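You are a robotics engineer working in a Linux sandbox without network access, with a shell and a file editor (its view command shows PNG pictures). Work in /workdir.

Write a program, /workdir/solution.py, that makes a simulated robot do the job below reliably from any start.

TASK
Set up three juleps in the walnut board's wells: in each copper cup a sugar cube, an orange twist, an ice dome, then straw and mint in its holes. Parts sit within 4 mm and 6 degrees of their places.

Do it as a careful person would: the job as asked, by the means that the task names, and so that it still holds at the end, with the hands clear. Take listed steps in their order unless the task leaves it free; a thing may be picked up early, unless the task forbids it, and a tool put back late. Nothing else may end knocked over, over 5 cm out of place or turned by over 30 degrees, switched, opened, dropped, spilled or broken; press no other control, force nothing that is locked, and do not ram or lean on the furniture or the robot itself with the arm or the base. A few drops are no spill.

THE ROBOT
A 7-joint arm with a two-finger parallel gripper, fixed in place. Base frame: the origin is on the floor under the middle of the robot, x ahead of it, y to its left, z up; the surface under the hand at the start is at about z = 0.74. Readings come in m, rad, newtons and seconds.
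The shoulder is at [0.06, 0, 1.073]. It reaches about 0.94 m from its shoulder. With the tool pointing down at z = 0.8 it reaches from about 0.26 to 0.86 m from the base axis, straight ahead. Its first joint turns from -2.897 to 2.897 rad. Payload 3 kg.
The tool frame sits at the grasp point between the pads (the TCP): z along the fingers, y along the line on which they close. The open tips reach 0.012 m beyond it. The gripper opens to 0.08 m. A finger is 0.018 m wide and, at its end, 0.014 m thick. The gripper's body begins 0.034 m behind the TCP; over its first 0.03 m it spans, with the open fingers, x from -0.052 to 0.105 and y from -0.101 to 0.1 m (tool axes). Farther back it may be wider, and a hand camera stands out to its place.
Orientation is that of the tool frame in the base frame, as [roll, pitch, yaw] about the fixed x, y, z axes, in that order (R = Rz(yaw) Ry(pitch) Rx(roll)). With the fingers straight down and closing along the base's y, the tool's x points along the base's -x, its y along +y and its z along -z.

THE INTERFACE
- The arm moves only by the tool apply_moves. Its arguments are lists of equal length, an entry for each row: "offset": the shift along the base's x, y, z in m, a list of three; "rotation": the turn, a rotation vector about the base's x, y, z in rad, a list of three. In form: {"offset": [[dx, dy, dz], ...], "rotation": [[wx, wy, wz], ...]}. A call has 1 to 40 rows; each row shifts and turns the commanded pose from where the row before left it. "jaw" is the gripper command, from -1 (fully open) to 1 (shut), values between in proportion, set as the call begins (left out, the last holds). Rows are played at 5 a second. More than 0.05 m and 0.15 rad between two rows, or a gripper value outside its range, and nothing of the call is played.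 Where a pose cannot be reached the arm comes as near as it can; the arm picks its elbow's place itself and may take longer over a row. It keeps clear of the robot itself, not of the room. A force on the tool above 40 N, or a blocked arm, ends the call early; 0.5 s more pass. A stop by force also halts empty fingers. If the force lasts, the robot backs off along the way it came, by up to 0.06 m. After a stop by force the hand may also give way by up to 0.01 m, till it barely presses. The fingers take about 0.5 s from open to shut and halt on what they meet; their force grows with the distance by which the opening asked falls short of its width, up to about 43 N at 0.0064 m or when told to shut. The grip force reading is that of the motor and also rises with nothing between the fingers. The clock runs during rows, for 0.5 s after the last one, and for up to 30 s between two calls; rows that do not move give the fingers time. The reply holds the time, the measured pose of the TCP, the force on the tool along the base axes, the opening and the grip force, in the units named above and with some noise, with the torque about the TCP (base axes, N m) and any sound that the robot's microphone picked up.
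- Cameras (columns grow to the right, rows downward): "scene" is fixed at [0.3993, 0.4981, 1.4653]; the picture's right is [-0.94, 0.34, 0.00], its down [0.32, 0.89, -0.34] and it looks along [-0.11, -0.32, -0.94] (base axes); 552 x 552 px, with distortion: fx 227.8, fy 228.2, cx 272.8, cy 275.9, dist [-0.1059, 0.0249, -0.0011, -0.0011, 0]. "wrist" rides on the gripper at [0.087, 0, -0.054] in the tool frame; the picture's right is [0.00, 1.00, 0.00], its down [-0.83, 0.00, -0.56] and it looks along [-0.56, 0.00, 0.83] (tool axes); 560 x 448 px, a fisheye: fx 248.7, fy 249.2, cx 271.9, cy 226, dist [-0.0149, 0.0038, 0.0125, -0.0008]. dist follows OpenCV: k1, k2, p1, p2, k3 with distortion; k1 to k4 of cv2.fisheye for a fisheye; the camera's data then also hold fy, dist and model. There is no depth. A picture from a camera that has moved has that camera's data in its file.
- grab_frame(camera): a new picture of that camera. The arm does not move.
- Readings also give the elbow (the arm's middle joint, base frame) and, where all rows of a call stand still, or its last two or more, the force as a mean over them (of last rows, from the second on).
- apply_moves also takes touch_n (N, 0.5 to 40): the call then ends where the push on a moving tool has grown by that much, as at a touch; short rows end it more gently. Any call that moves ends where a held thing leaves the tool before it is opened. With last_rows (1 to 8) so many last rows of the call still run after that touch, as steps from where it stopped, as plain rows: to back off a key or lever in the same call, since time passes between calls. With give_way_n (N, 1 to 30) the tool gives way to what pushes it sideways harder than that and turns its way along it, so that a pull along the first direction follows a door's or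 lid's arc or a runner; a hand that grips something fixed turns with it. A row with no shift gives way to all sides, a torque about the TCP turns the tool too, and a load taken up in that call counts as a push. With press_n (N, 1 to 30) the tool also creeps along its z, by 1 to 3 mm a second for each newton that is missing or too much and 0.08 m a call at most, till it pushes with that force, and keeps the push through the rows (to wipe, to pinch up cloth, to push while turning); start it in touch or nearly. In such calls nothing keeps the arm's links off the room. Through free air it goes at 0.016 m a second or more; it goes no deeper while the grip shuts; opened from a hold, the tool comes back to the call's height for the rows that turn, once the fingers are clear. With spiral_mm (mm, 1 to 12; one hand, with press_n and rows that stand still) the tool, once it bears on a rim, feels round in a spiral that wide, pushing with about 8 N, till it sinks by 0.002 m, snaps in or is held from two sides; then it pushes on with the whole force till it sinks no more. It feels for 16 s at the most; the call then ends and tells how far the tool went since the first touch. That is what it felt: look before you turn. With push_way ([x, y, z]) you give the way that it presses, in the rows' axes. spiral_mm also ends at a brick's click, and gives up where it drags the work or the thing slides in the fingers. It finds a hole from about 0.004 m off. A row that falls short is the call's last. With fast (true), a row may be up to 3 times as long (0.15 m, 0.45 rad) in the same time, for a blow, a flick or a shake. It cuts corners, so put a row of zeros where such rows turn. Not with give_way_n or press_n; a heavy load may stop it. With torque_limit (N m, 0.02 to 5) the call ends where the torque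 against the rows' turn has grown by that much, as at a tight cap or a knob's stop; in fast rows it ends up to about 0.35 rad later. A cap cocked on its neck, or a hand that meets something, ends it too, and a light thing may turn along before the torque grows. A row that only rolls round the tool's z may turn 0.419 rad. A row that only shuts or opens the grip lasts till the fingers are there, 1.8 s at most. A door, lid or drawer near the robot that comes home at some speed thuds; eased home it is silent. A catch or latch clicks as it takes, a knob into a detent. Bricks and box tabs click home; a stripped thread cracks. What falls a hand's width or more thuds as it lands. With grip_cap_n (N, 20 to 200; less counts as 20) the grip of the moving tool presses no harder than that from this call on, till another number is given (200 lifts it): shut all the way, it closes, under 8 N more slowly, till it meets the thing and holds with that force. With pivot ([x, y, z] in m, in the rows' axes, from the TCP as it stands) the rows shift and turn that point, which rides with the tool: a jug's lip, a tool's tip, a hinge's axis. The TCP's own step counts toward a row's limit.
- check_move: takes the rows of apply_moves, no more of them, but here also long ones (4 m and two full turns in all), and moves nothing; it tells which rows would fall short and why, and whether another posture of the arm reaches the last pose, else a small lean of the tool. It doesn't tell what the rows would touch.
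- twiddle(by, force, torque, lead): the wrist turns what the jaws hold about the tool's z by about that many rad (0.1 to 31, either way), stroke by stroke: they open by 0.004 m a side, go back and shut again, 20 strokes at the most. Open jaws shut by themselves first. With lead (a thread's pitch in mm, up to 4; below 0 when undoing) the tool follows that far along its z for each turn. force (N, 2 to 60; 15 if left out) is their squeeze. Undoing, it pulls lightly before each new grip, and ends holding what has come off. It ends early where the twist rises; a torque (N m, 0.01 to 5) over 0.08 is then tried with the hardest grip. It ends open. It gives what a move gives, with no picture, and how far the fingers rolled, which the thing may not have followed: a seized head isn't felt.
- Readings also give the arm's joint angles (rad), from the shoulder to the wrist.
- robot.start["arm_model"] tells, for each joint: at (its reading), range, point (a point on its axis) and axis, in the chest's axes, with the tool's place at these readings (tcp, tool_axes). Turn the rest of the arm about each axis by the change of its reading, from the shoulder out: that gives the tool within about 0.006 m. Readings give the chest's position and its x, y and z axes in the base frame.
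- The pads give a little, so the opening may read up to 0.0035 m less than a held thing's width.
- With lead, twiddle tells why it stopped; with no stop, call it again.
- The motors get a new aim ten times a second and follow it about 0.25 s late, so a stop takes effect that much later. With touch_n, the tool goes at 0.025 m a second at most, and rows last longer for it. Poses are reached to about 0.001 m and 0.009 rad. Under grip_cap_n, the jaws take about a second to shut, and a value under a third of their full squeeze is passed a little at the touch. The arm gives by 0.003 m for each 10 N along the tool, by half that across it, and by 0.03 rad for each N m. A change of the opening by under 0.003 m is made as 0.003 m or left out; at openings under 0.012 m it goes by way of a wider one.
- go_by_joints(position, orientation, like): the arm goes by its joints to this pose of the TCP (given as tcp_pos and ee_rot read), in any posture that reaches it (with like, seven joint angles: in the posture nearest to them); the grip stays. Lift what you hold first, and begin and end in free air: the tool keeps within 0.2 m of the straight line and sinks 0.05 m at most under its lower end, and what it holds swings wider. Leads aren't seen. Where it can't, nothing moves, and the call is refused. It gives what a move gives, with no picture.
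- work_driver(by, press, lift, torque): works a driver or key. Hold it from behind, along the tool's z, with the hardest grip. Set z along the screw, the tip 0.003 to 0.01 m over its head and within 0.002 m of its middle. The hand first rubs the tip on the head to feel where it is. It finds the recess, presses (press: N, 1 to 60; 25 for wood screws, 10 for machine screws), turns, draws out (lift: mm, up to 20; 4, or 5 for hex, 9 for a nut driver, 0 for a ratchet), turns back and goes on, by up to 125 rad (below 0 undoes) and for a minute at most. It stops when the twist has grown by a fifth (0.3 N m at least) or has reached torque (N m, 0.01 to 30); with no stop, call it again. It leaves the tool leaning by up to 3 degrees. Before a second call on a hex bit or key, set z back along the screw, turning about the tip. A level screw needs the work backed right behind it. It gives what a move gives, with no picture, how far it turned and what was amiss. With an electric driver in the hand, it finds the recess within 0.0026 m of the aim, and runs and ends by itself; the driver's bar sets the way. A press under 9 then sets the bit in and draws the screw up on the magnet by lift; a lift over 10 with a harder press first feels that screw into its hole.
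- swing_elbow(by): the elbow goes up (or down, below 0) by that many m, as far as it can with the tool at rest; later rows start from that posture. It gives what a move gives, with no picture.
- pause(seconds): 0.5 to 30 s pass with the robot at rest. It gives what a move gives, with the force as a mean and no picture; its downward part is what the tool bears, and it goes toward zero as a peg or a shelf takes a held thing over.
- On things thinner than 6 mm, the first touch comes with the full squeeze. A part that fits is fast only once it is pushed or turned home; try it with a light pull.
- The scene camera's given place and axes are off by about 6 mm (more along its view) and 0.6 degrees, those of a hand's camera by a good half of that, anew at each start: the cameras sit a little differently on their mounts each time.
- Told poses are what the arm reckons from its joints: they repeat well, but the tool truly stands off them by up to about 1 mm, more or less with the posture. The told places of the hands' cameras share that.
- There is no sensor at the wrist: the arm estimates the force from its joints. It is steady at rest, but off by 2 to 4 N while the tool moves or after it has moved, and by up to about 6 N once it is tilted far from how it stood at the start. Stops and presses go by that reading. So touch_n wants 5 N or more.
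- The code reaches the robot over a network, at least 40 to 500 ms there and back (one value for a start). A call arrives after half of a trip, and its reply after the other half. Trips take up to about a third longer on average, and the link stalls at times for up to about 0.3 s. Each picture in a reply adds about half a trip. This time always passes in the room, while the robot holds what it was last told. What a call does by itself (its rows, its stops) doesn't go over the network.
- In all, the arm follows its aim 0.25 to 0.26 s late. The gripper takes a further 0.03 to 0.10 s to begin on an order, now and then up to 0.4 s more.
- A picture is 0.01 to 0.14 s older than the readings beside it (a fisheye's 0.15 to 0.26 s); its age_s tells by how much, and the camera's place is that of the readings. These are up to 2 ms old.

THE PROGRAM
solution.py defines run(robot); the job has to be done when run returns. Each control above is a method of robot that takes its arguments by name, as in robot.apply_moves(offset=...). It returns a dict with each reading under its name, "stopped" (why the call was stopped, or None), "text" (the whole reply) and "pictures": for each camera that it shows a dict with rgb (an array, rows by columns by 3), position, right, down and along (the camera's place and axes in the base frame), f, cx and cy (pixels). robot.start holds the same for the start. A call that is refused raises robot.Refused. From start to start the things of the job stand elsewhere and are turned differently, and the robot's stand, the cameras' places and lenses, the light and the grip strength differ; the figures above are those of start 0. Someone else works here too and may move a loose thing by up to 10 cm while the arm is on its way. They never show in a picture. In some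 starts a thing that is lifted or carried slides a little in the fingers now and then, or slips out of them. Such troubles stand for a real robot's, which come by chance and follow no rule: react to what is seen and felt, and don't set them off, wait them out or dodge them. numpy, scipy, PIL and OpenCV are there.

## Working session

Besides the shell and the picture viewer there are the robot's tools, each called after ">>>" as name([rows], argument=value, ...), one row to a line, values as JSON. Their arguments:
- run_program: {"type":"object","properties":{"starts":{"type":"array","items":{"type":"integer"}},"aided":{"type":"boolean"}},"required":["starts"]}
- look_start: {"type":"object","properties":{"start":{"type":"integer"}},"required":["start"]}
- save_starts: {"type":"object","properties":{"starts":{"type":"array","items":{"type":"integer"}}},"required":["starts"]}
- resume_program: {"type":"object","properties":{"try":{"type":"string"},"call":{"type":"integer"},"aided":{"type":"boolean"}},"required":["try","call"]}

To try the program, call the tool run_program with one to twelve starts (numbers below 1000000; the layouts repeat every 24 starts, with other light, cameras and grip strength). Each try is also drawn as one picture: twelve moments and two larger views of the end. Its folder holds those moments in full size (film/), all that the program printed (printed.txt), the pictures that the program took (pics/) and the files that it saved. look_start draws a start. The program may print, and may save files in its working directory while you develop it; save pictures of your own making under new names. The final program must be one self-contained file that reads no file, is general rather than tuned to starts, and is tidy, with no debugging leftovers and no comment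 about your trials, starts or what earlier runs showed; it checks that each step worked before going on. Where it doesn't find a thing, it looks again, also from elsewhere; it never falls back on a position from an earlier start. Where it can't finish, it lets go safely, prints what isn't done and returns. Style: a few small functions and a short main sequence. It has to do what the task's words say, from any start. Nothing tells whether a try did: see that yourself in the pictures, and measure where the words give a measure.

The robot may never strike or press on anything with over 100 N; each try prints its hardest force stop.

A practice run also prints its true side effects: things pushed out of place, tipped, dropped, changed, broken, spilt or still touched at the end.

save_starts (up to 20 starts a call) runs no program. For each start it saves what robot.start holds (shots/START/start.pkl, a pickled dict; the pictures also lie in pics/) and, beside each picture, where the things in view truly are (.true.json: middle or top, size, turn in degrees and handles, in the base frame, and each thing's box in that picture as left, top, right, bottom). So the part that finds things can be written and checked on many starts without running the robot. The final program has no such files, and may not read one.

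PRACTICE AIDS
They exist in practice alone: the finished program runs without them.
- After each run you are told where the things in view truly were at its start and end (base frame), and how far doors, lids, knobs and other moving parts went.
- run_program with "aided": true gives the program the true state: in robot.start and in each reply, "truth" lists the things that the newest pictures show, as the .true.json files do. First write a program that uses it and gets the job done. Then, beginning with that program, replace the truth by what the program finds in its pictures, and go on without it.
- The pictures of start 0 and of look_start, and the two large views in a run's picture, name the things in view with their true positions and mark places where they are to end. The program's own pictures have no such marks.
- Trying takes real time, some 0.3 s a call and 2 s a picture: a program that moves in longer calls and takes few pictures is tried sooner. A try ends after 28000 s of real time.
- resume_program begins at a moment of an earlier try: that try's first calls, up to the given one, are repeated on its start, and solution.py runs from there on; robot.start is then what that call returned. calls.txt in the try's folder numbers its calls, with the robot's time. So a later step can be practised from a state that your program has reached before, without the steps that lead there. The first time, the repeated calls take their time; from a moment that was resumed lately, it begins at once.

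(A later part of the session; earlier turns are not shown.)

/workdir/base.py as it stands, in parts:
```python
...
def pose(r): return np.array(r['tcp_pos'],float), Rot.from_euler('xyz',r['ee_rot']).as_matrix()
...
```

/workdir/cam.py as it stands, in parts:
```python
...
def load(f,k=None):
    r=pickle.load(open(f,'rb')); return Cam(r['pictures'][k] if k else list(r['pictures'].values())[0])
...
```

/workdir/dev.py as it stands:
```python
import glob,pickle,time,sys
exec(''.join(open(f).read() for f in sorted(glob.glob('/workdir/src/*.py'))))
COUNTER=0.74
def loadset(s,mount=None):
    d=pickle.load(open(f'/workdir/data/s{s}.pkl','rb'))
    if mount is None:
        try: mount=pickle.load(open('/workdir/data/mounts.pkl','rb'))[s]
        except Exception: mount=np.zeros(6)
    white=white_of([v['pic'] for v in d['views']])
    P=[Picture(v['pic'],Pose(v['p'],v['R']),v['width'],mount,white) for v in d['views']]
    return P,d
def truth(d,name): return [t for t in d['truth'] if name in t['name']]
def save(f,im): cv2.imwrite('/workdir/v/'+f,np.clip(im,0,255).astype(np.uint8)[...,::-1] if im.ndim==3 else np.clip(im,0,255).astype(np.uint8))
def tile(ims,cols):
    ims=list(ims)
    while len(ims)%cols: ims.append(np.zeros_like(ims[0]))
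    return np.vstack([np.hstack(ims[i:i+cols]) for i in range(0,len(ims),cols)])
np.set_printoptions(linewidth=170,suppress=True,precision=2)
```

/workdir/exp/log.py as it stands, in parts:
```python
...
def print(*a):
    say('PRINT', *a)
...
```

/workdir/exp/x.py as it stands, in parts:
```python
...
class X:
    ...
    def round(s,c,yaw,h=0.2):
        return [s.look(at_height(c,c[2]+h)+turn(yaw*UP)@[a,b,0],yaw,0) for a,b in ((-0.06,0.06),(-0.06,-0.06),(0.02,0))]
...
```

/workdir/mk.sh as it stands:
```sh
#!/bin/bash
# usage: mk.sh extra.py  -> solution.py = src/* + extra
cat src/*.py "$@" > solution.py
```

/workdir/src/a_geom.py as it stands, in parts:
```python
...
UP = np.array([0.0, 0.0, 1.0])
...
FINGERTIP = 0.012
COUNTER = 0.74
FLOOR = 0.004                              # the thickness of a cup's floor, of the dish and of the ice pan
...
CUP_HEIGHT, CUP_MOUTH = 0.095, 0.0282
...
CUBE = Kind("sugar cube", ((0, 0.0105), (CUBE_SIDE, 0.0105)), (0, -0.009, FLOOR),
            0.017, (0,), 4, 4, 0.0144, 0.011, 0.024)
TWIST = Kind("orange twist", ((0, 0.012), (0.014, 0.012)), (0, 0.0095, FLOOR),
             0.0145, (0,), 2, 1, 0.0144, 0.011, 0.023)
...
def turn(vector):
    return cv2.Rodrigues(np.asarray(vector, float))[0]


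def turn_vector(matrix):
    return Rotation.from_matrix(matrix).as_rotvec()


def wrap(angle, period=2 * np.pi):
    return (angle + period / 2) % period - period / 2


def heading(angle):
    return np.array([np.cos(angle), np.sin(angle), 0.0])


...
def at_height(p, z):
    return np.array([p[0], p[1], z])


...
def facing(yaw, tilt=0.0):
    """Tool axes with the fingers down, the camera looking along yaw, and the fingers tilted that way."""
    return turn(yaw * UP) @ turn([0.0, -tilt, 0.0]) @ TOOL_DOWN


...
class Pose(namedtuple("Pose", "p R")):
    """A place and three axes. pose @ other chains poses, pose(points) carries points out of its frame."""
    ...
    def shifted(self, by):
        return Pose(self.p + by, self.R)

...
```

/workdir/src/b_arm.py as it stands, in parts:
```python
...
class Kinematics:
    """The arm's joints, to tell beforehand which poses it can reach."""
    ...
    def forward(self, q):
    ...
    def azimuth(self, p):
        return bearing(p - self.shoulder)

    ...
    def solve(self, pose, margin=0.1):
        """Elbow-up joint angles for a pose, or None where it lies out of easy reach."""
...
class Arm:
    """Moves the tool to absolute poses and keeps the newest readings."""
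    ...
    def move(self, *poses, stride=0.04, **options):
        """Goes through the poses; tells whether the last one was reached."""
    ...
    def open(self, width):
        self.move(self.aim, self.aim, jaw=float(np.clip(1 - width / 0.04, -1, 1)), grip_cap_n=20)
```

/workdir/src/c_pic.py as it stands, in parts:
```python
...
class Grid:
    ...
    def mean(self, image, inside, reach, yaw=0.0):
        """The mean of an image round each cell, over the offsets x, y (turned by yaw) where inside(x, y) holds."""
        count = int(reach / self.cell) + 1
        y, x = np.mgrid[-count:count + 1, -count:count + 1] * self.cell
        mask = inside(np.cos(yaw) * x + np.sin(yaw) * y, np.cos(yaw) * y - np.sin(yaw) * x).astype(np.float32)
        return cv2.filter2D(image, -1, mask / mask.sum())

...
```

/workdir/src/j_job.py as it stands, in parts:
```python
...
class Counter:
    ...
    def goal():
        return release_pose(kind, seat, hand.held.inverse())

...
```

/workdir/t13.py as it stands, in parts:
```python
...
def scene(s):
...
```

```bash
cd /workdir; head -22 runs/032_start48/printed.txt
```

```text
start  t 3.0 cmd [0. 0. 0.] got [-1.4 -0.8  1.5] ee [-0.6 -0.   1.4] p [0.2 0.4 0.1]
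joints t 4.0 cmd [0. 0. 0.] got [-1.4 -0.8  1.5] ee [-0.6 -0.   1.4] p [0.2 0.5 0.1]
joints t 5.0 cmd [-0.  2.  0.] got [-1.4 -0.8  1.5] ee [-0.6 -0.   1.4] p [0.2 0.5 0.1]
joints t 5.9 cmd [ 0.  4. -0.] got [-1.4 -0.8  1.5] ee [-0.6 -0.   1.4] p [0.2 0.4 0.1]
joints t 6.8 cmd [0. 6. 0.] got [-1.4 -0.8  1.5] ee [-0.6 -0.   1.4] p [0.2 0.5 0.1]
joints t 7.7 cmd [2. 6. 0.] got [-1.4 -0.8  1.5] ee [-0.6 -0.   1.4] p [0.2 0.5 0.1]
joints t 8.6 cmd [4. 6. 0.] got [-1.4 -0.8  1.5] ee [-0.6 -0.   1.4] p [0.2 0.4 0.1]
joints t 9.5 cmd [ 4.  3. -0.] got [-1.4 -0.8  1.5] ee [-0.6 -0.   1.4] p [0.2 0.5 0.1]
joints t 10.4 cmd [0. 0. 0.] got [-1.4 -0.8  1.5] ee [-0.6 -0.   1.4] p [0.2 0.5 0.1]
joints t 11.4 cmd [-1. -0.  0.] got [-1.4 -0.8  1.5] ee [-0.6 -0.   1.4] p [0.2 0.5 0.1]
joints t 12.3 cmd [-2. -0.  0.] got [-1.4 -0.8  1.5] ee [-0.6 -0.   1.4] p [0.2 0.5 0.1]
joints t 13.3 cmd [30. 30.  0.] got [25.5 28.9  1.8] ee [26.5 29.   3. ] p [ 0.3 -0.2  0. ]
joints t 14.2 cmd [0. 0. 0.] got [ 1.1 -0.9  1.2] ee [1.6 0.  1.4] p [-0.4 -0.3  0. ]
time_s: 14.2
tcp_pos: [0.4146, 0.4367, 0.98]
ee_rot: [-3.14, 0.0, -2.243]
contact_force: [-1.9, -0.9, -1.3]
moment: [0.09, -0.05, 0.04]
grip_width: 0.08
finger_force: 0.0
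joint angles: [0.735, 0.152, 
fast   t 15.2 cmd [-0.  2. -0.] got [ 1.2 -0.8  1.5] ee [1.6 0.  1.4] p [-0.3 -0.3  0. ]
```

```bash
cd /workdir; cat > t16.py <<'E'
import pickle,numpy as np
from scipy.spatial.transform import Rotation as Ro
np.set_printoptions(linewidth=200,suppress=True,precision=1)
O=pickle.load(open('runs/031_start48/out.pkl','rb'))
R0=O[0][2]
for tag,rot,C,M,E in O:
    v=lambda R:Ro.from_matrix(R0.T@R).as_rotvec()*1e3
    print(tag,'cmd',v(C),'got',v(M),'err',v(M)-v(C),'ee',v(E))
E
python3 t16.py
```

```text
0 cmd [0. 0. 0.] got [-1.3 -1.7  3.7] err [-1.3 -1.7  3.7] ee [0.4 0.  4.4]
0 cmd [0. 0. 0.] got [-1.3 -1.7  3.7] err [-1.3 -1.7  3.7] ee [0.4 0.  4.4]
x cmd [-6.8 -8.6  0. ] got [-11.5  -9.7   4.6] err [-4.7 -1.1  4.6] ee [-10.6  -9.    4.4]
x cmd [1.2 1.6 0. ] got [-0.8 -1.6  3.7] err [-2.  -3.2  3.7] ee [0.4 0.  3.4]
x cmd [ -8.1 -10.2   0. ] got [-11.  -10.    4.8] err [-2.9  0.2  4.8] ee [-10.6  -9.    4.4]
x cmd [2.5 3.1 0. ] got [-1.  -1.8  4.1] err [-3.5 -4.9  4.1] ee [0.4 0.  4.4]
x cmd [ -9.9 -12.5   0. ] got [-10.6 -10.4   4.9] err [-0.7  2.1  4.9] ee [-10.6  -9.    4.4]
x cmd [4.4 5.5 0. ] got [0.2 6.9 4. ] err [-4.2  1.4  4. ] ee [1.6 7.  5.4]
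x cmd [-11.8 -14.9   0. ] got [-11.3 -15.9   4.5] err [ 0.5 -1.   4.5] ee [-10.6 -14.    4.3]
x cmd [-0. -0.  0.] got [-0.   1.3  3.8] err [-0.   1.3  3.8] ee [1.6 2.  4.4]
y cmd [-8.6  6.8  0. ] got [-9.3  1.8  4.5] err [-0.6 -5.   4.5] ee [-8.6  3.   5.4]
y cmd [ 1.6 -1.2  0. ] got [-0.1  1.   4. ] err [-1.6  2.2  4. ] ee [1.6 2.  4.4]
y cmd [-10.2   8.1   0. ] got [-9.5  2.   4.6] err [ 0.7 -6.1  4.6] ee [-8.6  4.   4.4]
y cmd [ 3.1 -2.5  0. ] got [-0.3  1.4  3.8] err [-3.4  3.9  3.8] ee [1.6 2.  2.4]
y cmd [-12.5   9.9   0. ] got [-15.2   7.8   4.7] err [-2.6 -2.1  4.7] ee [-14.6   9.    4.5]
y cmd [ 5.5 -4.4  0. ] got [ 2.1 -2.6  3.6] err [-3.3  1.7  3.6] ee [ 3.6 -2.   2.4]
y cmd [-14.9  11.8   0. ] got [-15.1   7.    4.5] err [-0.2 -4.8  4.5] ee [-13.6   9.    4.5]
y cmd [-0. -0.  0.] got [-6.6 -2.   4. ] err [-6.6 -2.   4. ] ee [-4.6 -0.   4.4]
z cmd [ -0.  -0. -11.] got [ -0.5  -2.4 -11.1] err [-0.5 -2.4 -0.1] ee [  0.4  -2.  -11.6]
z cmd [-0. -0.  2.] got [-0.6 -1.9  4.4] err [-0.6 -1.9  2.4] ee [ 0.6 -2.   4.4]
z cmd [ -0.  -0. -13.] got [ -0.6  -2.2 -13.4] err [-0.6 -2.2 -0.4] ee [  0.4  -2.  -12.6]
z cmd [-0. -0.  4.] got [-0.9 -2.2  4.4] err [-0.9 -2.2  0.4] ee [-0.6 -2.   4.4]
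z cmd [ -0.  -0. -16.] got [ -0.7  -2.  -13.7] err [-0.7 -2.   2.3] ee [  0.6  -0.  -12.6]
z cmd [-0. -0.  7.] got [-0.4 -2.3  4.2] err [-0.4 -2.3 -2.8] ee [0.6 0.  4.4]
z cmd [ -0.  -0. -19.] got [ -0.2  -1.9 -17.2] err [-0.2 -1.9  1.8] ee [ -0.4   0.  -17.6]
z cmd [-0. -0.  0.] got [-0.6 -1.8  1.3] err [-0.6 -1.8  1.3] ee [-0.6 -0.   1.4]
gen cmd [-28.8  21.7  28.5] got [-30.5  23.3  24.6] err [-1.7  1.7 -3.8] ee [-29.9  24.6  24.8]
gen cmd [-0. -0.  0.] got [-3.1  1.7 -0.1] err [-3.1  1.7 -0.1] ee [-1.6  3.  -0.6]
gen cmd [-10.5 -37.5   6.1] got [-15.6 -38.4   9.4] err [-5.1 -1.   3.3] ee [-15.4 -37.1  10.1]
gen cmd [-0. -0.  0.] got [-2.2 -0.6  1.7] err [-2.2 -0.6  1.7] ee [-1.6 -0.   1.4]
gen cmd [-10.6 -25.1  -4. ] got [-11.2 -25.8  -3.9] err [-0.6 -0.7  0.1] ee [-10.6 -24.   -4.7]
gen cmd [-0. -0.  0.] got [ 0.5  0.1 -3.7] err [ 0.5  0.1 -3.7] ee [ 1.6  2.  -4.6]
gen cmd [ 7.6 42.2 -3.1] got [ 3.2 37.6 -3.3] err [-4.4 -4.7 -0.2] ee [ 5.7 38.  -3.7]
gen cmd [-0.  0.  0.] got [0.  2.7 5.6] err [0.  2.7 5.6] ee [1.6 4.  4.4]
gen cmd [-9.6 25.  15.7] got [-6.7 21.2 14.1] err [ 2.9 -3.8 -1.6] ee [-5.8 23.  15.5]
gen cmd [-0.  0.  0.] got [-0.2 -2.  -1.6] err [-0.2 -2.  -1.6] ee [ 1.6 -0.  -0.6]
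```

```bash
cd /workdir; cat > t16.py <<'E'
from dev import *
Ro=Rotation
L=pickle.load(open('runs/028_start48/log.pkl','rb'))
F=L['frames']; K=Kinematics(L['start'])
C=[Ro.from_matrix(np.array([f['cam'][k] for k in ('right','down','along')]).T) for f in F]
T=[Ro.from_matrix(f['R']) for f in F]
m=Ro.concatenate([t.inv()*c for t,c in zip(T,C)]).mean()
d=np.array([(t*(c*m.inv()).inv()).as_rotvec() for t,c in zip(T,C)])*1e3
print(len(d),'raw',d.std(0),d.mean(0))
Q=[np.array(L['calls'][f['call']-2]['joint angles']) for f in F]
def fit(cols,name):
    A=np.vstack(cols); x=np.linalg.lstsq(A,d.ravel(),rcond=None)[0]; print(name,x,(d.ravel()-A@x).reshape(-1,3).std(0))
fit([np.c_[t.as_matrix()] for t in T],'tool')
fit([np.c_[t.as_matrix(),np.eye(3)] for t in T],'tool+base')
fit([np.c_[t.as_matrix(),K.forward(q)[3].T[:,:6]] for t,q in zip(T,Q)],'tool+joints')
fit([np.c_[t.as_matrix(),np.eye(3),K.forward(q)[3].T[:,1:6]] for t,q in zip(T,Q)],'tool+base+joints')
dp=np.array([t.inv().apply(f['cam']['position']-f['p']) for t,f in zip(T,F)])*1e3; print(dp.mean(0),dp.std(0))
dp=np.array([(c*m.inv()).inv().apply(f['cam']['position']-f['p']) for c,f in zip(C,F)])*1e3; print(dp.mean(0),dp.std(0))
for f,x in list(zip(F,d))[:44]: print(f['p']*1e3,np.degrees(Ro.from_matrix(f['R']).as_euler('xyz')),x)
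E
python3 t16.py; cat start0/pics/000_wrist.json; python3 -c "
import pickle,glob
for s in sorted(glob.glob('/workdir/shots/*/start.pkl'))[:6]:
    d=pickle.load(open(s,'rb')); w=d['pictures']['wrist']; print(d['ee_rot'],d['arm_model']['tool_axes'],w['right'],w['along'])
"
```

```text
260 raw [0.82 0.84 0.63] [-1.04 -0.79  0.01]
tool [-0.  0.  0.] [0.82 0.84 0.63]
tool+base [-0.66  0.73 -0.1  -1.46 -1.11 -0.08] [0.6  0.58 0.62]
tool+joints [-0.71  0.48  0.02  0.03  0.11 -0.96 -0.08 -1.37  0.36] [0.72 0.72 0.68]
tool+base+joints [-0.67  0.75 -0.1  -1.49 -1.2  -0.06  0.16  0.03 -0.06  0.08 -0.06] [0.6  0.58 0.62]
[ 86.48   0.   -54.27] [0.24 0.24 0.16]
[ 86.48   0.   -54.27] [0.22 0.2  0.18]
[ 555.9  -50.  1073.7] [179.97  -8.71 174.24] [-0.93 -0.9   1.26]
[ 655.2  140.8 1073.6] [ 179.91   -8.59 -131.49] [-1.52  0.18  0.07]
[ 547.   205.3 1072.8] [ 179.91   -8.48 -157.11] [-0.87 -1.34  0.3 ]
[ 617.2  319.5 1073.2] [-179.91   -8.48  174.41] [-0.52 -0.48  0.64]
[ 409.2  395.6 1073.6] [-179.79   -8.82 -131.32] [-2.09 -0.45  0.29]
[ 335.2  579.4 1073.2] [179.68  -8.71 -79.7 ] [-3.07 -0.6  -0.75]
[ 176.2  514.8 1073.2] [ 179.97   -8.77 -102.62] [-1.52  0.74 -1.05]
[140.9 707.2 995.7] [-179.97  -14.38 -134.19] [-1.65 -0.43  0.58]
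[163.2 630.  996. ] [ 179.97  -14.38 -134.19] [-0.87  0.09  0.58]
[241.7 610.4 995.8] [ 179.97  -14.38 -134.19] [-0.8   0.19 -0.03]
[264.  532.7 996.3] [ 179.97  -14.38 -134.19] [-0.54 -0.45  0.73]
[342. 513. 996.] [ 179.97  -14.38 -134.19] [-0.63  0.16  0.61]
[364. 435. 996.] [ 179.97  -14.38 -134.19] [-0.88 -0.55  0.93]
[442.3 415.7 995.7] [ 179.97  -14.38 -134.19] [-1.12 -0.43  0.36]
[464.9 337.7 995.6] [ 179.97  -14.38 -134.19] [-0.78 -0.42  0.44]
[542.7 317.5 996.5] [ 179.97  -14.38 -134.19] [-0.8  -0.37  0.49]
[565.6 240.1 996.2] [ 179.97  -14.38 -134.19] [-0.41 -0.48  0.26]
[643.7 220.2 995.9] [ 179.97  -14.38 -134.19] [-0.78 -0.24  0.36]
[ 768.1  348.5 1019.2] [-174.01    1.78 -134.99] [-0.49 -0.04 -0.  ]
[691.1 368.8 996.6] [-179.79  -14.32 -134.42] [-2.28 -0.29 -0.31]
[ 676.8  452.6 1007.8] [-178.59   -6.02 -134.42] [-2.58 -0.12  0.33]
[590.1 466.2 996. ] [-179.79  -14.38 -134.36] [-1.48 -0.35 -0.34]
[ 575.2  551.4 1007.5] [ 179.68   -5.73 -134.07] [-1.79  1.79  0.57]
[490.3 563.8 996.4] [-179.91  -14.21 -134.3 ] [-1.68  0.04  0.02]
[ 477.   657.5 1020. ] [ 175.9     2.41 -133.61] [-0.55 -0.39  0.75]
[389.5 661.8 996.5] [ 179.79  -14.32 -134.19] [-1.12  0.4   0.86]
[ 366.4  738.  1018.6] [ 172.98    1.49 -133.61] [-1.61  0.62 -0.79]
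[ 288.8  758.2 1018.1] [ 171.6     0.69 -133.21] [-0.86  0.04 -0.97]
[ 254.8  776.5 1016.9] [ 170.8     0.11 -132.81] [-1.43 -0.8   0.19]
[302.5 787.  997.4] [179.91 -14.09  45.89] [-1.72 -1.47  0.19]
[324.2 709.1 997.6] [179.91 -14.27  45.89] [-2.34 -1.8  -0.31]
[402.5 689.  997.1] [179.91 -14.27  45.89] [-2.46 -1.36 -0.52]
[425.5 611.8 997.5] [179.91 -14.27  45.89] [-2.47 -1.83 -0.22]
[503.5 591.5 997.1] [179.91 -14.32  45.89] [-1.91 -2.34 -0.12]
[526.  514.2 997.2] [179.91 -14.32  45.89] [-1.69 -2.59 -0.  ]
[603.6 494.5 997.5] [179.91 -14.32  45.89] [-1.92 -2.52 -0.53]
[625.7 417.1 997.3] [179.97 -14.32  45.89] [-0.92 -2.25  0.17]
[704.5 397.2 997.3] [179.91 -14.27  45.89] [-2.51 -2.   -0.55]
[ 93.6 551.7 920.3] [-179.98   -8.82 -179.79] [-1.35 -0.62  0.86]
[ 94.2 456.  919.4] [-179.97   -8.54 -179.91] [-1.64  0.15 -0.83]
[165.8 503.6 919.7] [-179.97   -8.54 -179.91] [-1.74  0.46 -1.12]
[ 71.9 504.1 862.2] [179.74  -0.29 179.79] [-1.4   0.13 -0.91]
[ 70.5 505.  871.9] [-179.98    0.17  179.91] [-0.3   0.    0.36]
[423.2 441.5 858.5] [179.91   0.17 134.3 ] [-0.1   0.35 -0.58]
{"position": [0.3028, 0.1295, 1.1303], "right": [-0.0009, 1.0, -0.0], "down": [0.8268, 0.0008, 0.5624], "along": [0.5624, 0.0005, -0.8268], "f": 248.7, "cx": 271.9, "cy": 226.0, "fy": 249.2, "dist": [-0.0149, 0.0038, 0.0125, -0.0008], "model": "fisheye", "age_s": 0.202}[3.141, 0.0, -3.141] [[-1.0, -0.0003, 0.0007], [-0.0003, 1.0, 0.0], [-0.0007, 0.0, -1.0]] [-9.e-04  1.e+00 -0.e+00] [ 5.624e-01  5.000e-04 -8.268e-01]
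[3.141, 0.0, 3.141] [[-1.0, 0.0002, -0.0009], [0.0001, 1.0, 0.0002], [0.0009, 0.0002, -1.0]] [-6.e-04  1.e+00  1.e-04] [ 5.633e-01  5.000e-04 -8.262e-01]
[3.142, 0.002, -3.142] [[-1.0, -0.0008, -0.0009], [-0.0008, 1.0, 0.0002], [0.0009, 0.0002, -1.0]] [-2.5e-03  1.0e+00  2.0e-04] [ 0.5639  0.0016 -0.8258]
[-3.142, 0.0, -3.14] [[-1.0, -0.0009, 0.0], [-0.0009, 1.0, -0.0003], [0.0, -0.0003, -1.0]] [-9.e-04  1.e+00 -0.e+00] [ 5.614e-01  5.000e-04 -8.275e-01]
[-3.141, 0.0, -3.141] [[-1.0, 0.0003, -0.0004], [0.0003, 1.0, -0.0001], [0.0004, -0.0001, -1.0]] [2.e-04 1.e+00 4.e-04] [ 5.629e-01  3.000e-04 -8.265e-01]
[-3.142, 0.0, 3.141] [[-1.0, 0.0004, 0.0007], [0.0004, 1.0, -0.0001], [-0.0007, -0.0001, -1.0]] [ 0.      1.     -0.0011] [ 0.5623 -0.0009 -0.8269]
```

```bash
cd /workdir; cat > exp/d1.py <<'E'

import pickle,time
np.set_printoptions(linewidth=200,suppress=True,precision=1)
class Rig:
    def __init__(s,robot):
        s.robot=robot; s.a=Arm(robot); s.T={}; s.pairs=[]; s.rng=np.random.default_rng(0); s.truth=robot.start['truth']; s.out=[]
    def pic(s):
        r=s.robot.grab_frame(camera='wrist'); f=r['pictures']['wrist']; s.now=r['truth']
        C=Rotation.from_matrix(np.array([f['right'],f['down'],f['along']]).T).as_matrix()
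        s.pairs.append((s.a.pose.R,C)); return C
    def fit(s):
        M=Rotation.from_matrix([T.T@C for T,C in s.pairs]).mean().as_matrix()
        d=np.array([turn_vector(T@M@C.T) for T,C in s.pairs])
        x=np.linalg.lstsq(np.vstack([np.c_[T,np.eye(3)] for T,C in s.pairs]),d.ravel(),rcond=1e-2)[0]
        s.M=M.T@turn(x[:3]); s.delta=x[3:]
    def cal(s):
        for k in range(16):
            s.a.move(Pose(np.array([0.45,0.25,1.0]),facing(-1.2+k*0.3)@turn(s.rng.uniform(-0.05,0.05,3))),); s.a.move(s.a.aim); s.pic()
        s.fit(); print('delta',s.delta*1e3,'M',turn_vector(s.M)*1e3)
    def fine(s): return s.pic()@s.M
    def level(s,R,tol,most=80):
        a=s.a; n=0; goal=Pose(a.aim.p,turn(s.delta)@R)
        for k in range(most):
            w=0.03*heading(s.rng.uniform(0,6.3))
            a.move(Pose(goal.p,turn(w)@goal.R),goal)
            rough=turn_vector(a.pose.R@goal.R.T)[:2]
            if np.hypot(*rough)<tol+0.0012:
                n+=1; e=turn_vector(R.T@s.fine())
                if np.hypot(*e[:2])<tol: break
        return k+1,n,e*1e3
    def drop(s,kind,t,cup,off,tol):
        a=s.a; c=np.array(t['centre']); yaw=np.radians(t['yaw'])+np.pi/2
        az=a.joints.azimuth(c); yaw=az+wrap(yaw-az-0.5,np.pi)+0.5
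        G=Pose(at_height(c,COUNTER+FLOOR+kind.grip),facing(yaw))
        a.open(kind.opening); a.move(Pose(at_height(a.aim.p,0.95),a.aim.R),Pose(at_height(G.p,0.95),G.R),G.shifted(0.02*UP)); a.move(G,stride=0.01); a.move(a.aim)
        R0=s.fine(); a.open(kind.pinch); a.move(a.aim); R1=s.fine()
        pitch=turn_vector(facing(yaw).T@R1)[1]
        spot=np.array(cup['centre'])+off*heading(yaw)
        E=Pose(at_height(spot,COUNTER+CUP_HEIGHT+FINGERTIP+0.002),facing(yaw)@turn([0,pitch,0]))
        a.move(Pose(at_height(a.aim.p,0.95),a.aim.R),Pose(at_height(E.p,0.95),a.aim.R),Pose(E.p+0.02*UP,a.aim.R)); a.move(Pose(E.p,a.aim.R),stride=0.01)
        k,n,e=s.level(E.R,tol); at=a.pose.p
        a.open(kind.width+0.005); e2=turn_vector(E.R.T@s.fine())*1e3
        a.move(a.aim.shifted(0.1*UP-0.08*heading(yaw))); s.pic()
        u=min((q for q in s.now if q['name']==t['name']),key=lambda q:np.linalg.norm(np.array(q['centre'])-at_height(spot,0.75)))
        print(kind.name[:6],'pick',turn_vector(facing(yaw).T@R0)[:2]*1e3,turn_vector(facing(yaw).T@R1)[:2]*1e3,'tries',k,n,'err',e[:2],e2[:2],'delta',(s.delta@E.R)[:2]*1e3,
              '=> off',(np.array(u['centre'])-at_height(at,0.7515))@E.R*1e3,'yaw',round(np.degrees(wrap(np.radians(u['yaw']-t['yaw'])))),'tilt',u['tilt'],flush=True)
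def run(robot):
    t0=time.time(); s=Rig(robot); s.cal()
    of=lambda n:[t for t in s.truth if n in t['name']]
    cups=[c for c in of('julep cup') if s.a.joints.solve(Pose(at_height(c['centre'],0.95),facing(s.a.joints.azimuth(np.array(c['centre']))))) is not None]
    for kind,name,off in ((CUBE,'cube',-0.009),(TWIST,'twist',0.0095)):
        for t,cup in zip(of(name),cups):
            s.drop(kind,t,cup,off,0.0006); s.fit()
    print('real',time.time()-t0,time.time()%10000)
E
./mk.sh exp/d1.py; python3 - <<'E'
import json,glob
for s in range(24):
    for f in glob.glob(f'/workdir/shots/{s}/pics/*scene.true.json'):
        T=json.load(open(f)); T=T['things'] if isinstance(T,dict) and 'things' in T else T
        import numpy as np
        print(s,[ (round(float(np.hypot(t['centre'][0]-0.06,t['centre'][1])),2),round(t['centre'][2],3)) for t in T if 'julep cup' in t['name']],sum('cube' in t['name'] or 'twist' in t['name'] for t in T))
E
```

```text
0 [(0.44, 0.787), (0.51, 0.787), (0.8, 0.787)] 6
1 [(0.61, 0.787), (0.87, 0.787), (0.82, 0.787)] 6
2 [(0.6, 0.787), (0.79, 0.787), (0.89, 0.787)] 6
3 [(0.66, 0.787), (0.5, 0.787), (0.83, 0.787)] 6
4 [(0.78, 0.787), (0.72, 0.787), (0.85, 0.787)] 6
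5 [(0.59, 0.787), (0.64, 0.787), (0.77, 0.787)] 6
6 [(0.48, 0.787), (0.72, 0.787), (0.81, 0.787)] 6
7 [(0.52, 0.787), (0.61, 0.787), (0.77, 0.787)] 6
8 [(0.41, 0.787), (0.5, 0.787), (0.76, 0.787)] 6
9 [(0.63, 0.787), (0.74, 0.787), (0.81, 0.787)] 6
10 [(0.58, 0.787), (0.45, 0.787), (0.75, 0.787)] 6
11 [(0.56, 0.787), (0.55, 0.787), (0.72, 0.787)] 6
12 [(0.62, 0.787), (0.72, 0.787), (0.83, 0.787)] 6
13 [(0.62, 0.787), (0.76, 0.787), (0.83, 0.787)] 6
14 [(0.7, 0.787), (0.77, 0.787), (0.88, 0.787)] 6
15 [(0.77, 0.787), (0.67, 0.787), (0.49, 0.787)] 6
16 [(0.64, 0.787), (0.56, 0.787), (0.78, 0.787)] 6
17 [(0.64, 0.787), (0.73, 0.787), (0.74, 0.787)] 6
18 [(0.42, 0.787), (0.66, 0.787), (0.77, 0.787)] 6
19 [(0.71, 0.787), (0.58, 0.787), (0.89, 0.787)] 6
20 [(0.49, 0.787), (0.65, 0.787), (0.74, 0.787)] 6
21 [(0.71, 0.787), (0.62, 0.787), (0.84, 0.787)] 6
22 [(0.47, 0.787), (0.63, 0.787), (0.76, 0.787)] 6
23 [(0.44, 0.787), (0.59, 0.787), (0.75, 0.787)] 6
```

>>> run_program(starts=[8,11,17], aided=true)

```text
start 8: the program ran to its end; ended at 597 s after 559 calls; force stops 0; side effects: none; picture: runs/033_start8/film.png
truly, at the start (base frame, m): walnut serving board middle [0.427, 0.016, 0.751], turned 169.0 degrees; copper julep cup middle [0.416, 0.204, 0.787], turned 150.0 degrees; white sugar cube middle [0.568, -0.122, 0.751], turned -92.0 degrees; orange twist middle [0.566, -0.168, 0.751], turned -98.0 degrees; crushed ice dome middle [0.669, 0.18, 0.784], turned -87.0 degrees; black paper straw middle [0.769, -0.107, 0.808], turned -80.0 degrees; mint stalk middle [0.431, -0.156, 0.749], turned -161.0 degrees; copper julep cup middle [0.524, 0.185, 0.787], turned -70.0 degrees; white sugar cube middle [0.615, -0.123, 0.751], turned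 -85.0 degrees; orange twist middle [0.613, -0.169, 0.751], turned -92.0 degrees; crushed ice dome middle [0.673, 0.093, 0.784], turned -87.0 degrees; black paper straw middle [0.778, -0.156, 0.808], turned -80.0 degrees; mint stalk middle [0.767, 0.191, 0.749], turned 113.0 degrees; copper julep cup middle [0.742, 0.339, 0.787], turned 39.0 degrees; white sugar cube middle [0.662, -0.124, 0.751], turned -78.0 degrees; orange twist middle [0.66, -0.17, 0.751], turned -86.0 degrees
truly, at the end (base frame, m): walnut serving board middle [0.427, 0.016, 0.751], turned 169.0 degrees; copper julep cup middle [0.416, 0.204, 0.787], turned 150.0 degrees; orange twist middle [0.569, -0.165, 0.751], turned -96.0 degrees; crushed ice dome middle [0.669, 0.18, 0.784], turned -87.0 degrees; black paper straw middle [0.769, -0.107, 0.808], turned -80.0 degrees; mint stalk middle [0.431, -0.156, 0.749], turned -161.0 degrees; copper julep cup middle [0.524, 0.186, 0.787], turned -70.0 degrees; orange twist middle [0.616, -0.174, 0.751], turned -93.0 degrees; crushed ice dome middle [0.673, 0.093, 0.784], turned -87.0 degrees; black paper straw middle [0.778, -0.156, 0.808], turned -80.0 degrees; mint stalk middle [0.767, 0.191, 0.749], turned 113.0 degrees; copper julep cup middle [0.744, 0.34, 0.787], turned 40.0 degrees; orange twist middle [0.663, -0.174, 0.751], turned -86.0 degrees; crushed ice dome middle [0.677, 0.005, 0.784], turned -87.0 degrees; black paper straw middle [0.787, -0.205, 0.808], turned -80.0 degrees; mint stalk middle [0.768, -0.038, 0.749], turned -143.0 degrees
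delta [-1.3 -0.4  5.1] M [  468.6   466.2 -1515.1]
sugar  pick [-1.7 -1.5] [-1.9 -1.4] tries 80 18 err [-0.6 -0.4] [-2.4 -2.9] delta [ 1.3 -0.4] => off [-5.1 -4.3  0.5] yaw -4 tilt 0
sugar  pick [-2.1 -2.6] [-2.3 -2.5] tries 80 12 err [-0.9  1.6] [ 0.8 -4.5] delta [ 1.3 -0.1] => off [-14.1   0.3   0.5] yaw 0 tilt 0
sugar  pick [-7.2 -1.5] [ 1.3 -2.5] tries 47 8 err [-0.4  0.1] [-0.4  0.1] delta [ 1.3 -0. ] => off [ 0.  -0.1  0.5] yaw 0 tilt 0
orange pick [10.2 -7.9] [  6.6 -13.2] tries 73 26 err [ 0.  -0.5] [ 0.  -0.6] delta [ 1.2 -0.4] => off [-192.1 -344.9    3. ] yaw 2 tilt 0
orange pick [15.  -9.1] [ 12.6 -10.8] tries 43 10 err [-0.3 -0.1] [-0.1  0.1] delta [ 1.3 -0.4] => off [ -46.9 -347.7    1. ] yaw -4 tilt 0
orange pick [12.7 -4.5] [12.2 -5.5] tries 26 4 err [-0.4  0.1] [-0.4  0. ] delta [ 1.3 -0.3] => off [ 123.7 -505.7   -0.2] yaw 0 tilt 0
real 411.2509710788727 5251.474992275238

start 11: the program ran to its end; ended at 276 s after 303 calls; force stops 0; side effects: none; picture: runs/033_start11/film.png
truly, at the start (base frame, m): walnut serving board middle [0.391, 0.549, 0.751], turned -44.0 degrees; copper julep cup middle [0.152, 0.554, 0.787], turned -23.0 degrees; white sugar cube middle [0.503, 0.392, 0.751], turned -44.0 degrees; orange twist middle [0.536, 0.36, 0.751], turned -50.0 degrees; crushed ice dome middle [0.394, 0.709, 0.784], turned -45.0 degrees; black paper straw middle [0.653, 0.576, 0.808], turned -44.0 degrees; mint stalk middle [0.597, 0.617, 0.754], turned 86.0 degrees; copper julep cup middle [0.261, 0.509, 0.787], turned 10.0 degrees; white sugar cube middle [0.536, 0.426, 0.751], turned -37.0 degrees; orange twist middle [0.569, 0.393, 0.751], turned -44.0 degrees; crushed ice dome middle [0.456, 0.647, 0.784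], turned -45.0 degrees; black paper straw middle [0.69, 0.541, 0.808], turned -44.0 degrees; mint stalk middle [0.655, 0.44, 0.753], turned -135.0 degrees; copper julep cup middle [0.22, 0.706, 0.787], turned 44.0 degrees; white sugar cube middle [0.569, 0.459, 0.751], turned -30.0 degrees; orange twist middle [0.602, 0.427, 0.751], turned -38.0 degrees
truly, at the end (base frame, m): walnut serving board middle [0.391, 0.549, 0.751], turned -44.0 degrees; copper julep cup middle [0.152, 0.554, 0.787], turned -23.0 degrees; white sugar cube middle [0.147, 0.548, 0.751], turned -44.0 degrees; orange twist middle [0.535, 0.362, 0.751], turned -50.0 degrees; crushed ice dome middle [0.394, 0.709, 0.784], turned -45.0 degrees; black paper straw middle [0.653, 0.576, 0.808], turned -44.0 degrees; mint stalk middle [0.597, 0.617, 0.754], turned 86.0 degrees; copper julep cup middle [0.261, 0.509, 0.787], turned 10.0 degrees; white sugar cube middle [0.525, 0.398, 0.751], turned -37.0 degrees; orange twist middle [0.569, 0.395, 0.751], turned -44.0 degrees; crushed ice dome middle [0.456, 0.647, 0.784], turned -45.0 degrees; black paper straw middle [0.69, 0.541, 0.808], turned -44.0 degrees; mint stalk middle [0.655, 0.44, 0.753], turned -135.0 degrees; copper julep cup middle [0.22, 0.706, 0.787], turned 44.0 degrees; white sugar cube middle [0.217, 0.697, 0.751], turned -30.0 degrees; orange twist middle [0.601, 0.428, 0.751], turned -38.0 degrees
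delta [-0.3 -1.1  2.5] M [  468.2   466.9 -1517. ]
sugar  pick [1.7 1.8] [1.7 1.8] tries 1 1 err [0.4 0.2] [ 0.6 -0.1] delta [ 1.  -0.6] => off [-0.1 -0.2  0.5] yaw 0 tilt 0
sugar  pick [-1.8 -1.6] [-1.8 -1.5] tries 80 14 err [ 0.4 -0.5] [-1.7 -2.4] delta [ 1.1 -0.3] => off [ 29.9 114.2   0.5] yaw -7 tilt 0
sugar  pick [-2.8  0.9] [-3.   0.8] tries 12 3 err [0.1 0.3] [0.4 0.3] delta [ 1.2 -0.2] => off [ 1.5 -0.3  0.5] yaw 0 tilt 0
orange pick [-8.7 -0.4] [-1.9 -3.3] tries 36 5 err [ 0.4 -0.3] [ 0.2 -0.3] delta [ 1.  -0.6] => off [-160.4 -393.7    1. ] yaw 0 tilt 0
orange pick [ -8.2 -10.5] [ -2.2 -14.9] tries 9 7 err [0.2 0.4] [0.1 0.3] delta [ 1.1 -0.5] => off [ -74.9 -298.7    1.6] yaw -6 tilt 0
orange pick [-7.5 -6. ] [  2.  -10.7] tries 2 1 err [-0.2 -0.6] [-0.1 -0.6] delta [ 1.1 -0.4] => off [  86.1 -460.1   -0.4] yaw -12 tilt 0
real 169.21495604515076 5008.2366824150085

start 17: the program ran to its end; ended at 454 s after 428 calls; force stops 1, the hardest at 81 N; side effects: none; picture: runs/033_start17/film.png
truly, at the start (base frame, m): walnut serving board middle [0.56, 0.12, 0.751], turned -90.0 degrees; copper julep cup middle [0.612, 0.33, 0.787], turned -146.0 degrees; white sugar cube middle [0.484, -0.078, 0.751], turned -96.0 degrees; orange twist middle [0.479, -0.124, 0.751], turned -102.0 degrees; crushed ice dome middle [0.68, 0.223, 0.784], turned -90.0 degrees; black paper straw middle [0.776, -0.057, 0.808], turned -85.0 degrees; mint stalk middle [0.436, 0.128, 0.749], turned -136.0 degrees; copper julep cup middle [0.779, 0.131, 0.787], turned -84.0 degrees; white sugar cube middle [0.53, -0.084, 0.751], turned -89.0 degrees; orange twist middle [0.525, -0.129, 0.751], turned -96.0 degrees; crushed ice dome middle [0.68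, 0.135, 0.784], turned -90.0 degrees; black paper straw middle [0.78, -0.107, 0.808], turned -85.0 degrees; mint stalk middle [0.788, 0.234, 0.749], turned 28.0 degrees; copper julep cup middle [0.717, 0.347, 0.787], turned 100.0 degrees; white sugar cube middle [0.577, -0.089, 0.751], turned -82.0 degrees; orange twist middle [0.572, -0.135, 0.751], turned -90.0 degrees
truly, at the end (base frame, m): walnut serving board middle [0.56, 0.12, 0.751], turned -90.0 degrees; copper julep cup middle [0.612, 0.33, 0.787], turned -146.0 degrees; white sugar cube middle [0.603, 0.332, 0.751], turned -96.0 degrees; crushed ice dome middle [0.68, 0.223, 0.784], turned -90.0 degrees; black paper straw middle [0.776, -0.057, 0.808], turned -85.0 degrees; mint stalk middle [0.436, 0.128, 0.749], turned -136.0 degrees; copper julep cup middle [0.779, 0.131, 0.787], turned -84.0 degrees; orange twist middle [0.729, 0.143, 0.753], turned 177.0 degrees; crushed ice dome middle [0.68, 0.135, 0.784], turned -90.0 degrees; black paper straw middle [0.78, -0.107, 0.808], turned -85.0 degrees; mint stalk middle [0.788, 0.234, 0.749], turned 28.0 degrees; copper julep cup middle [0.717, 0.347, 0.787], turned 100.0 degrees; orange twist middle [0.575, -0.133, 0.751], turned -90.0 degrees; crushed ice dome middle [0.68, 0.047, 0.784], turned -90.0 degrees; black paper straw middle [0.785, -0.156, 0.808], turned -85.0 degrees; mint stalk middle [0.66, -0.162, 0.749], turned 76.0 degrees
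delta [ 0.3 -0.2 -1.5] M [  467.3   468.7 -1521.1]
sugar  pick [-4.8 -1.4] [-4.8 -1.5] tries 59 20 err [-0.2 -0.3] [-0.1 -0.3] delta [-0.3 -0.2] => off [1.6 0.3 0.5] yaw 0 tilt 0
sugar  pick [-0.1  2.8] [-0.1  2.8] tries 30 10 err [0.1 0. ] [-0.1 -0.1] delta [ 0.1 -0.2] => off [ 1.2 -0.1  0.5] yaw 0 tilt 0
sugar  pick [-2.8  2.4] [-2.8  2.4] tries 9 2 err [-0.1 -0.5] [-0.2 -0.5] delta [ 0.1 -0.1] => off [-9.4 -7.7  0.5] yaw -77 tilt 180
orange pick [ 8.4 -1. ] [ 10.2 -11.9] tries 3 1 err [ 0. -0.] [0.3 0.1] delta [ 0.1 -0.2] => off [ -48.2 -462.9    1.1] yaw 12 tilt 0
orange pick [-2.8  0.1] [-2.9  0.1] tries 80 4 err [ 1.9 -1.7] [-3.  -3.2] delta [ 0.1 -0.2] => off [  78.7   -1.  -187.5] yaw 0 tilt 0
orange pick [-5.8 -8.7] [ -4.8 -11.8] tries 70 8 err [ 0.3 -0.4] [ 0.1 -0.8] delta [ 0.1 -0.2] => off [  -3.2 -203.9   -1.5] yaw -93 tilt 115
real 330.48723006248474 5170.590804576874
```

```bash
cd /workdir; tail -n 30 runs/033_*/printed.txt
```

```text
==> runs/033_start11/printed.txt <==
delta [-0.3 -1.1  2.5] M [  468.2   466.9 -1517. ]
sugar  pick [1.7 1.8] [1.7 1.8] tries 1 1 err [0.4 0.2] [ 0.6 -0.1] delta [ 1.  -0.6] => off [-0.1 -0.2  0.5] yaw 0 tilt 0
sugar  pick [-1.8 -1.6] [-1.8 -1.5] tries 80 14 err [ 0.4 -0.5] [-1.7 -2.4] delta [ 1.1 -0.3] => off [ 29.9 114.2   0.5] yaw -7 tilt 0
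sugar  pick [-2.8  0.9] [-3.   0.8] tries 12 3 err [0.1 0.3] [0.4 0.3] delta [ 1.2 -0.2] => off [ 1.5 -0.3  0.5] yaw 0 tilt 0
orange pick [-8.7 -0.4] [-1.9 -3.3] tries 36 5 err [ 0.4 -0.3] [ 0.2 -0.3] delta [ 1.  -0.6] => off [-160.4 -393.7    1. ] yaw 0 tilt 0
orange pick [ -8.2 -10.5] [ -2.2 -14.9] tries 9 7 err [0.2 0.4] [0.1 0.3] delta [ 1.1 -0.5] => off [ -74.9 -298.7    1.6] yaw -6 tilt 0
orange pick [-7.5 -6. ] [  2.  -10.7] tries 2 1 err [-0.2 -0.6] [-0.1 -0.6] delta [ 1.1 -0.4] => off [  86.1 -460.1   -0.4] yaw -12 tilt 0
real 169.21495604515076 5008.2366824150085

==> runs/033_start17/printed.txt <==
delta [ 0.3 -0.2 -1.5] M [  467.3   468.7 -1521.1]
sugar  pick [-4.8 -1.4] [-4.8 -1.5] tries 59 20 err [-0.2 -0.3] [-0.1 -0.3] delta [-0.3 -0.2] => off [1.6 0.3 0.5] yaw 0 tilt 0
sugar  pick [-0.1  2.8] [-0.1  2.8] tries 30 10 err [0.1 0. ] [-0.1 -0.1] delta [ 0.1 -0.2] => off [ 1.2 -0.1  0.5] yaw 0 tilt 0
sugar  pick [-2.8  2.4] [-2.8  2.4] tries 9 2 err [-0.1 -0.5] [-0.2 -0.5] delta [ 0.1 -0.1] => off [-9.4 -7.7  0.5] yaw -77 tilt 180
orange pick [ 8.4 -1. ] [ 10.2 -11.9] tries 3 1 err [ 0. -0.] [0.3 0.1] delta [ 0.1 -0.2] => off [ -48.2 -462.9    1.1] yaw 12 tilt 0
orange pick [-2.8  0.1] [-2.9  0.1] tries 80 4 err [ 1.9 -1.7] [-3.  -3.2] delta [ 0.1 -0.2] => off [  78.7   -1.  -187.5] yaw 0 tilt 0
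orange pick [-5.8 -8.7] [ -4.8 -11.8] tries 70 8 err [ 0.3 -0.4] [ 0.1 -0.8] delta [ 0.1 -0.2] => off [  -3.2 -203.9   -1.5] yaw -93 tilt 115
real 330.48723006248474 5170.590804576874

==> runs/033_start8/printed.txt <==
delta [-1.3 -0.4  5.1] M [  468.6   466.2 -1515.1]
sugar  pick [-1.7 -1.5] [-1.9 -1.4] tries 80 18 err [-0.6 -0.4] [-2.4 -2.9] delta [ 1.3 -0.4] => off [-5.1 -4.3  0.5] yaw -4 tilt 0
sugar  pick [-2.1 -2.6] [-2.3 -2.5] tries 80 12 err [-0.9  1.6] [ 0.8 -4.5] delta [ 1.3 -0.1] => off [-14.1   0.3   0.5] yaw 0 tilt 0
sugar  pick [-7.2 -1.5] [ 1.3 -2.5] tries 47 8 err [-0.4  0.1] [-0.4  0.1] delta [ 1.3 -0. ] => off [ 0.  -0.1  0.5] yaw 0 tilt 0
orange pick [10.2 -7.9] [  6.6 -13.2] tries 73 26 err [ 0.  -0.5] [ 0.  -0.6] delta [ 1.2 -0.4] => off [-192.1 -344.9    3. ] yaw 2 tilt 0
orange pick [15.  -9.1] [ 12.6 -10.8] tries 43 10 err [-0.3 -0.1] [-0.1  0.1] delta [ 1.3 -0.4] => off [ -46.9 -347.7    1. ] yaw -4 tilt 0
orange pick [12.7 -4.5] [12.2 -5.5] tries 26 4 err [-0.4  0.1] [-0.4  0. ] delta [ 1.3 -0.3] => off [ 123.7 -505.7   -0.2] yaw 0 tilt 0
real 411.2509710788727 5251.474992275238
```

```bash
cd /workdir; cat > exp/l2.py <<'E'

def run(robot):
    np.set_printoptions(linewidth=220,suppress=True,precision=1)
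    a=Arm(robot)
    CAM=Rotation.from_matrix([[-0.00019, -0.82734, -0.5617], [1.0, -0.00053, 0.00045], [-0.00067, -0.5617, 0.82734]]).as_matrix()
    def fine():
        f=robot.grab_frame(camera='wrist')['pictures']['wrist']
        return Rotation.from_matrix(np.array([f['right'],f['down'],f['along']]).T).as_matrix()@CAM.T
    import pickle; out=[]
    for yaw in (0.9,0.1):
        P=Pose(np.array([0.415,0.437,0.98]),facing(yaw)); a.move(P); a.move(P)
        for ax in (0,1,2):
            for mag in ((0.014,0.022,0.05) if ax<2 else (0.1,)):
                E=[]
                for k in range(8):
                    w=P.R[:,ax]*mag*(1+0.03*k)*(-1)**(k//2)
                    robot.apply_moves(offset=[[0,0,0]]*2,rotation=[w.tolist(),(-w).tolist()]); E.append(turn_vector(P.R.T@fine())*1e3)
                E=np.array(E); out.append((yaw,ax,mag,E)); print(yaw,'xyz'[ax],mag,E[:,0],E[:,1])
    pickle.dump(out,open('out.pkl','wb'))
E
./mk.sh exp/l2.py
```

```text
(no output)
```

>>> run_program(starts=[48])

```text
start 48: the program ran to its end; ended at 131 s after 228 calls; force stops 0; side effects: none; picture: runs/034_start48/film.png
truly, at the start (base frame, m): walnut serving board middle [0.359, 0.505, 0.751], turned -45.0 degrees; copper julep cup middle [0.257, 0.393, 0.787], turned 1.0 degrees; white sugar cube middle [0.515, 0.318, 0.751], turned -47.0 degrees; orange twist middle [0.546, 0.284, 0.751], turned -53.0 degrees; crushed ice dome middle [0.389, 0.632, 0.784], turned -44.0 degrees; black paper straw middle [0.626, 0.495, 0.808], turned -40.0 degrees; mint stalk middle [0.386, 0.177, 0.749], turned 53.0 degrees; copper julep cup middle [0.07, 0.505, 0.787], turned -133.0 degrees; white sugar cube middle [0.549, 0.35, 0.751], turned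 -40.0 degrees; orange twist middle [0.581, 0.316, 0.751], turned -47.0 degrees; crushed ice dome middle [0.452, 0.571, 0.784], turned -44.0 degrees; black paper straw middle [0.664, 0.463, 0.808], turned -40.0 degrees; mint stalk middle [0.751, 0.5, 0.749], turned -64.0 degrees; copper julep cup middle [0.338, 0.747, 0.787], turned -44.0 degrees; white sugar cube middle [0.584, 0.382, 0.751], turned -33.0 degrees; orange twist middle [0.615, 0.348, 0.751], turned -41.0 degrees
truly, at the end (base frame, m): walnut serving board middle [0.359, 0.505, 0.751], turned -45.0 degrees; copper julep cup middle [0.257, 0.393, 0.787], turned 1.0 degrees; white sugar cube middle [0.515, 0.318, 0.751], turned -47.0 degrees; orange twist middle [0.546, 0.284, 0.751], turned -53.0 degrees; crushed ice dome middle [0.389, 0.632, 0.784], turned -44.0 degrees; black paper straw middle [0.626, 0.495, 0.808], turned -40.0 degrees; mint stalk middle [0.386, 0.177, 0.749], turned 53.0 degrees; copper julep cup middle [0.07, 0.505, 0.787], turned -133.0 degrees; white sugar cube middle [0.549, 0.35, 0.751], turned -40.0 degrees; orange twist middle [0.581, 0.316, 0.751], turned -47.0 degrees; crushed ice dome middle [0.452, 0.571, 0.784], turned -44.0 degrees; black paper straw middle [0.664, 0.463, 0.808], turned -40.0 degrees; mint stalk middle [0.751, 0.5, 0.749], turned -64.0 degrees; copper julep cup middle [0.338, 0.747, 0.787], turned -44.0 degrees; white sugar cube middle [0.584, 0.382, 0.751], turned -33.0 degrees; orange twist middle [0.615, 0.348, 0.751], turned -41.0 degrees
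0.9 x 0.014 [-1.8 -2.2 -2.5  0.1 -3.3 -3.4 -0.5 -0.9] [-0.3  0.   0.  -0.8 -0.5 -0.3 -0.9 -1.3]
0.9 x 0.022 [-0.2 -0.3 -2.  -2.6 -2.7 -2.9 -0.3 -4.1] [-1.6 -1.2 -0.9 -1.1 -1.3 -1.  -1.4 -1.6]
0.9 x 0.05 [ 0.9  1.2 -2.1 -3.2 -0.3  2.9 -5.  -0.9] [-1.6 -1.6 -1.9 -2.4 -2.6 -2.6 -5.3 -6. ]
0.9 y 0.014 [-1.  -0.9 -0.7 -0.5 -0.5 -0.7 -0.5 -0.3] [-1.6 -1.2 -1.9 -2.1 -2.3 -2.6 -3.2 -0.1]
0.9 y 0.022 [-0.6 -0.5 -0.2  0.3  0.4  0.7  0.8  0.9] [-2.3 -1.7 -3.3 -2.1 -2.2  1.  -0.7 -2. ]
0.9 y 0.05 [1.  1.1 1.2 1.2 1.3 1.6 1.9 2.2] [-1.2  2.4 -0.8  1.  -1.8 -2.  -1.8 -1.7]
0.9 z 0.1 [2.  2.1 1.8 1.9 1.8 1.8 1.8 2.1] [-1.9 -1.8 -1.7 -1.7 -1.7 -1.6 -1.4 -1.3]
0.1 x 0.014 [-1.5 -2.1 -2.2 -2.6 -2.8 -3.1  0.9  0.5] [1.8 1.3 1.4 1.7 1.7 1.3 1.1 1.2]
0.1 x 0.022 [-0.  -0.3 -0.5 -1.4 -1.3 -1.  -3.5 -4.1] [ 1.4  1.4 -0.9 -1.2 -0.6  0.2 -0.5 -0.8]
0.1 x 0.05 [ 2.7 -2.  -2.8 -1.5 -1.8 -2.  -3.9  2. ] [-2.4  1.  -1.  -0.1  4.5  3.8 -1.7 -0.9]
0.1 y 0.014 [ 1.6  1.2 -2.6 -2.7  3.8  3.3 -5.1 -1.4] [-0.7 -0.7 -3.5 -3.7  1.9  1.7 -1.1 -5.6]
0.1 y 0.022 [-3.5 -4.  -0.9 -1.8 -1.8 -2.7  2.  -4.7] [ 1.7  1.8 -2.7 -2.9  5.4  2.6 -0.3 -1.4]
0.1 y 0.05 [-2.8  0.6 -0.8  2.9  0.6 -0.8 -0.2 -3.9] [ 1.2  3.3  2.1 -0.7  0.3 -1.2  2.3  3.2]
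0.1 z 0.1 [-3.7 -3.6 -3.5 -3.4 -3.9 -3.5 -3.1 -3.2] [3.3 3.4 3.6 3.2 3.6 3.9 4.1 4.1]
```

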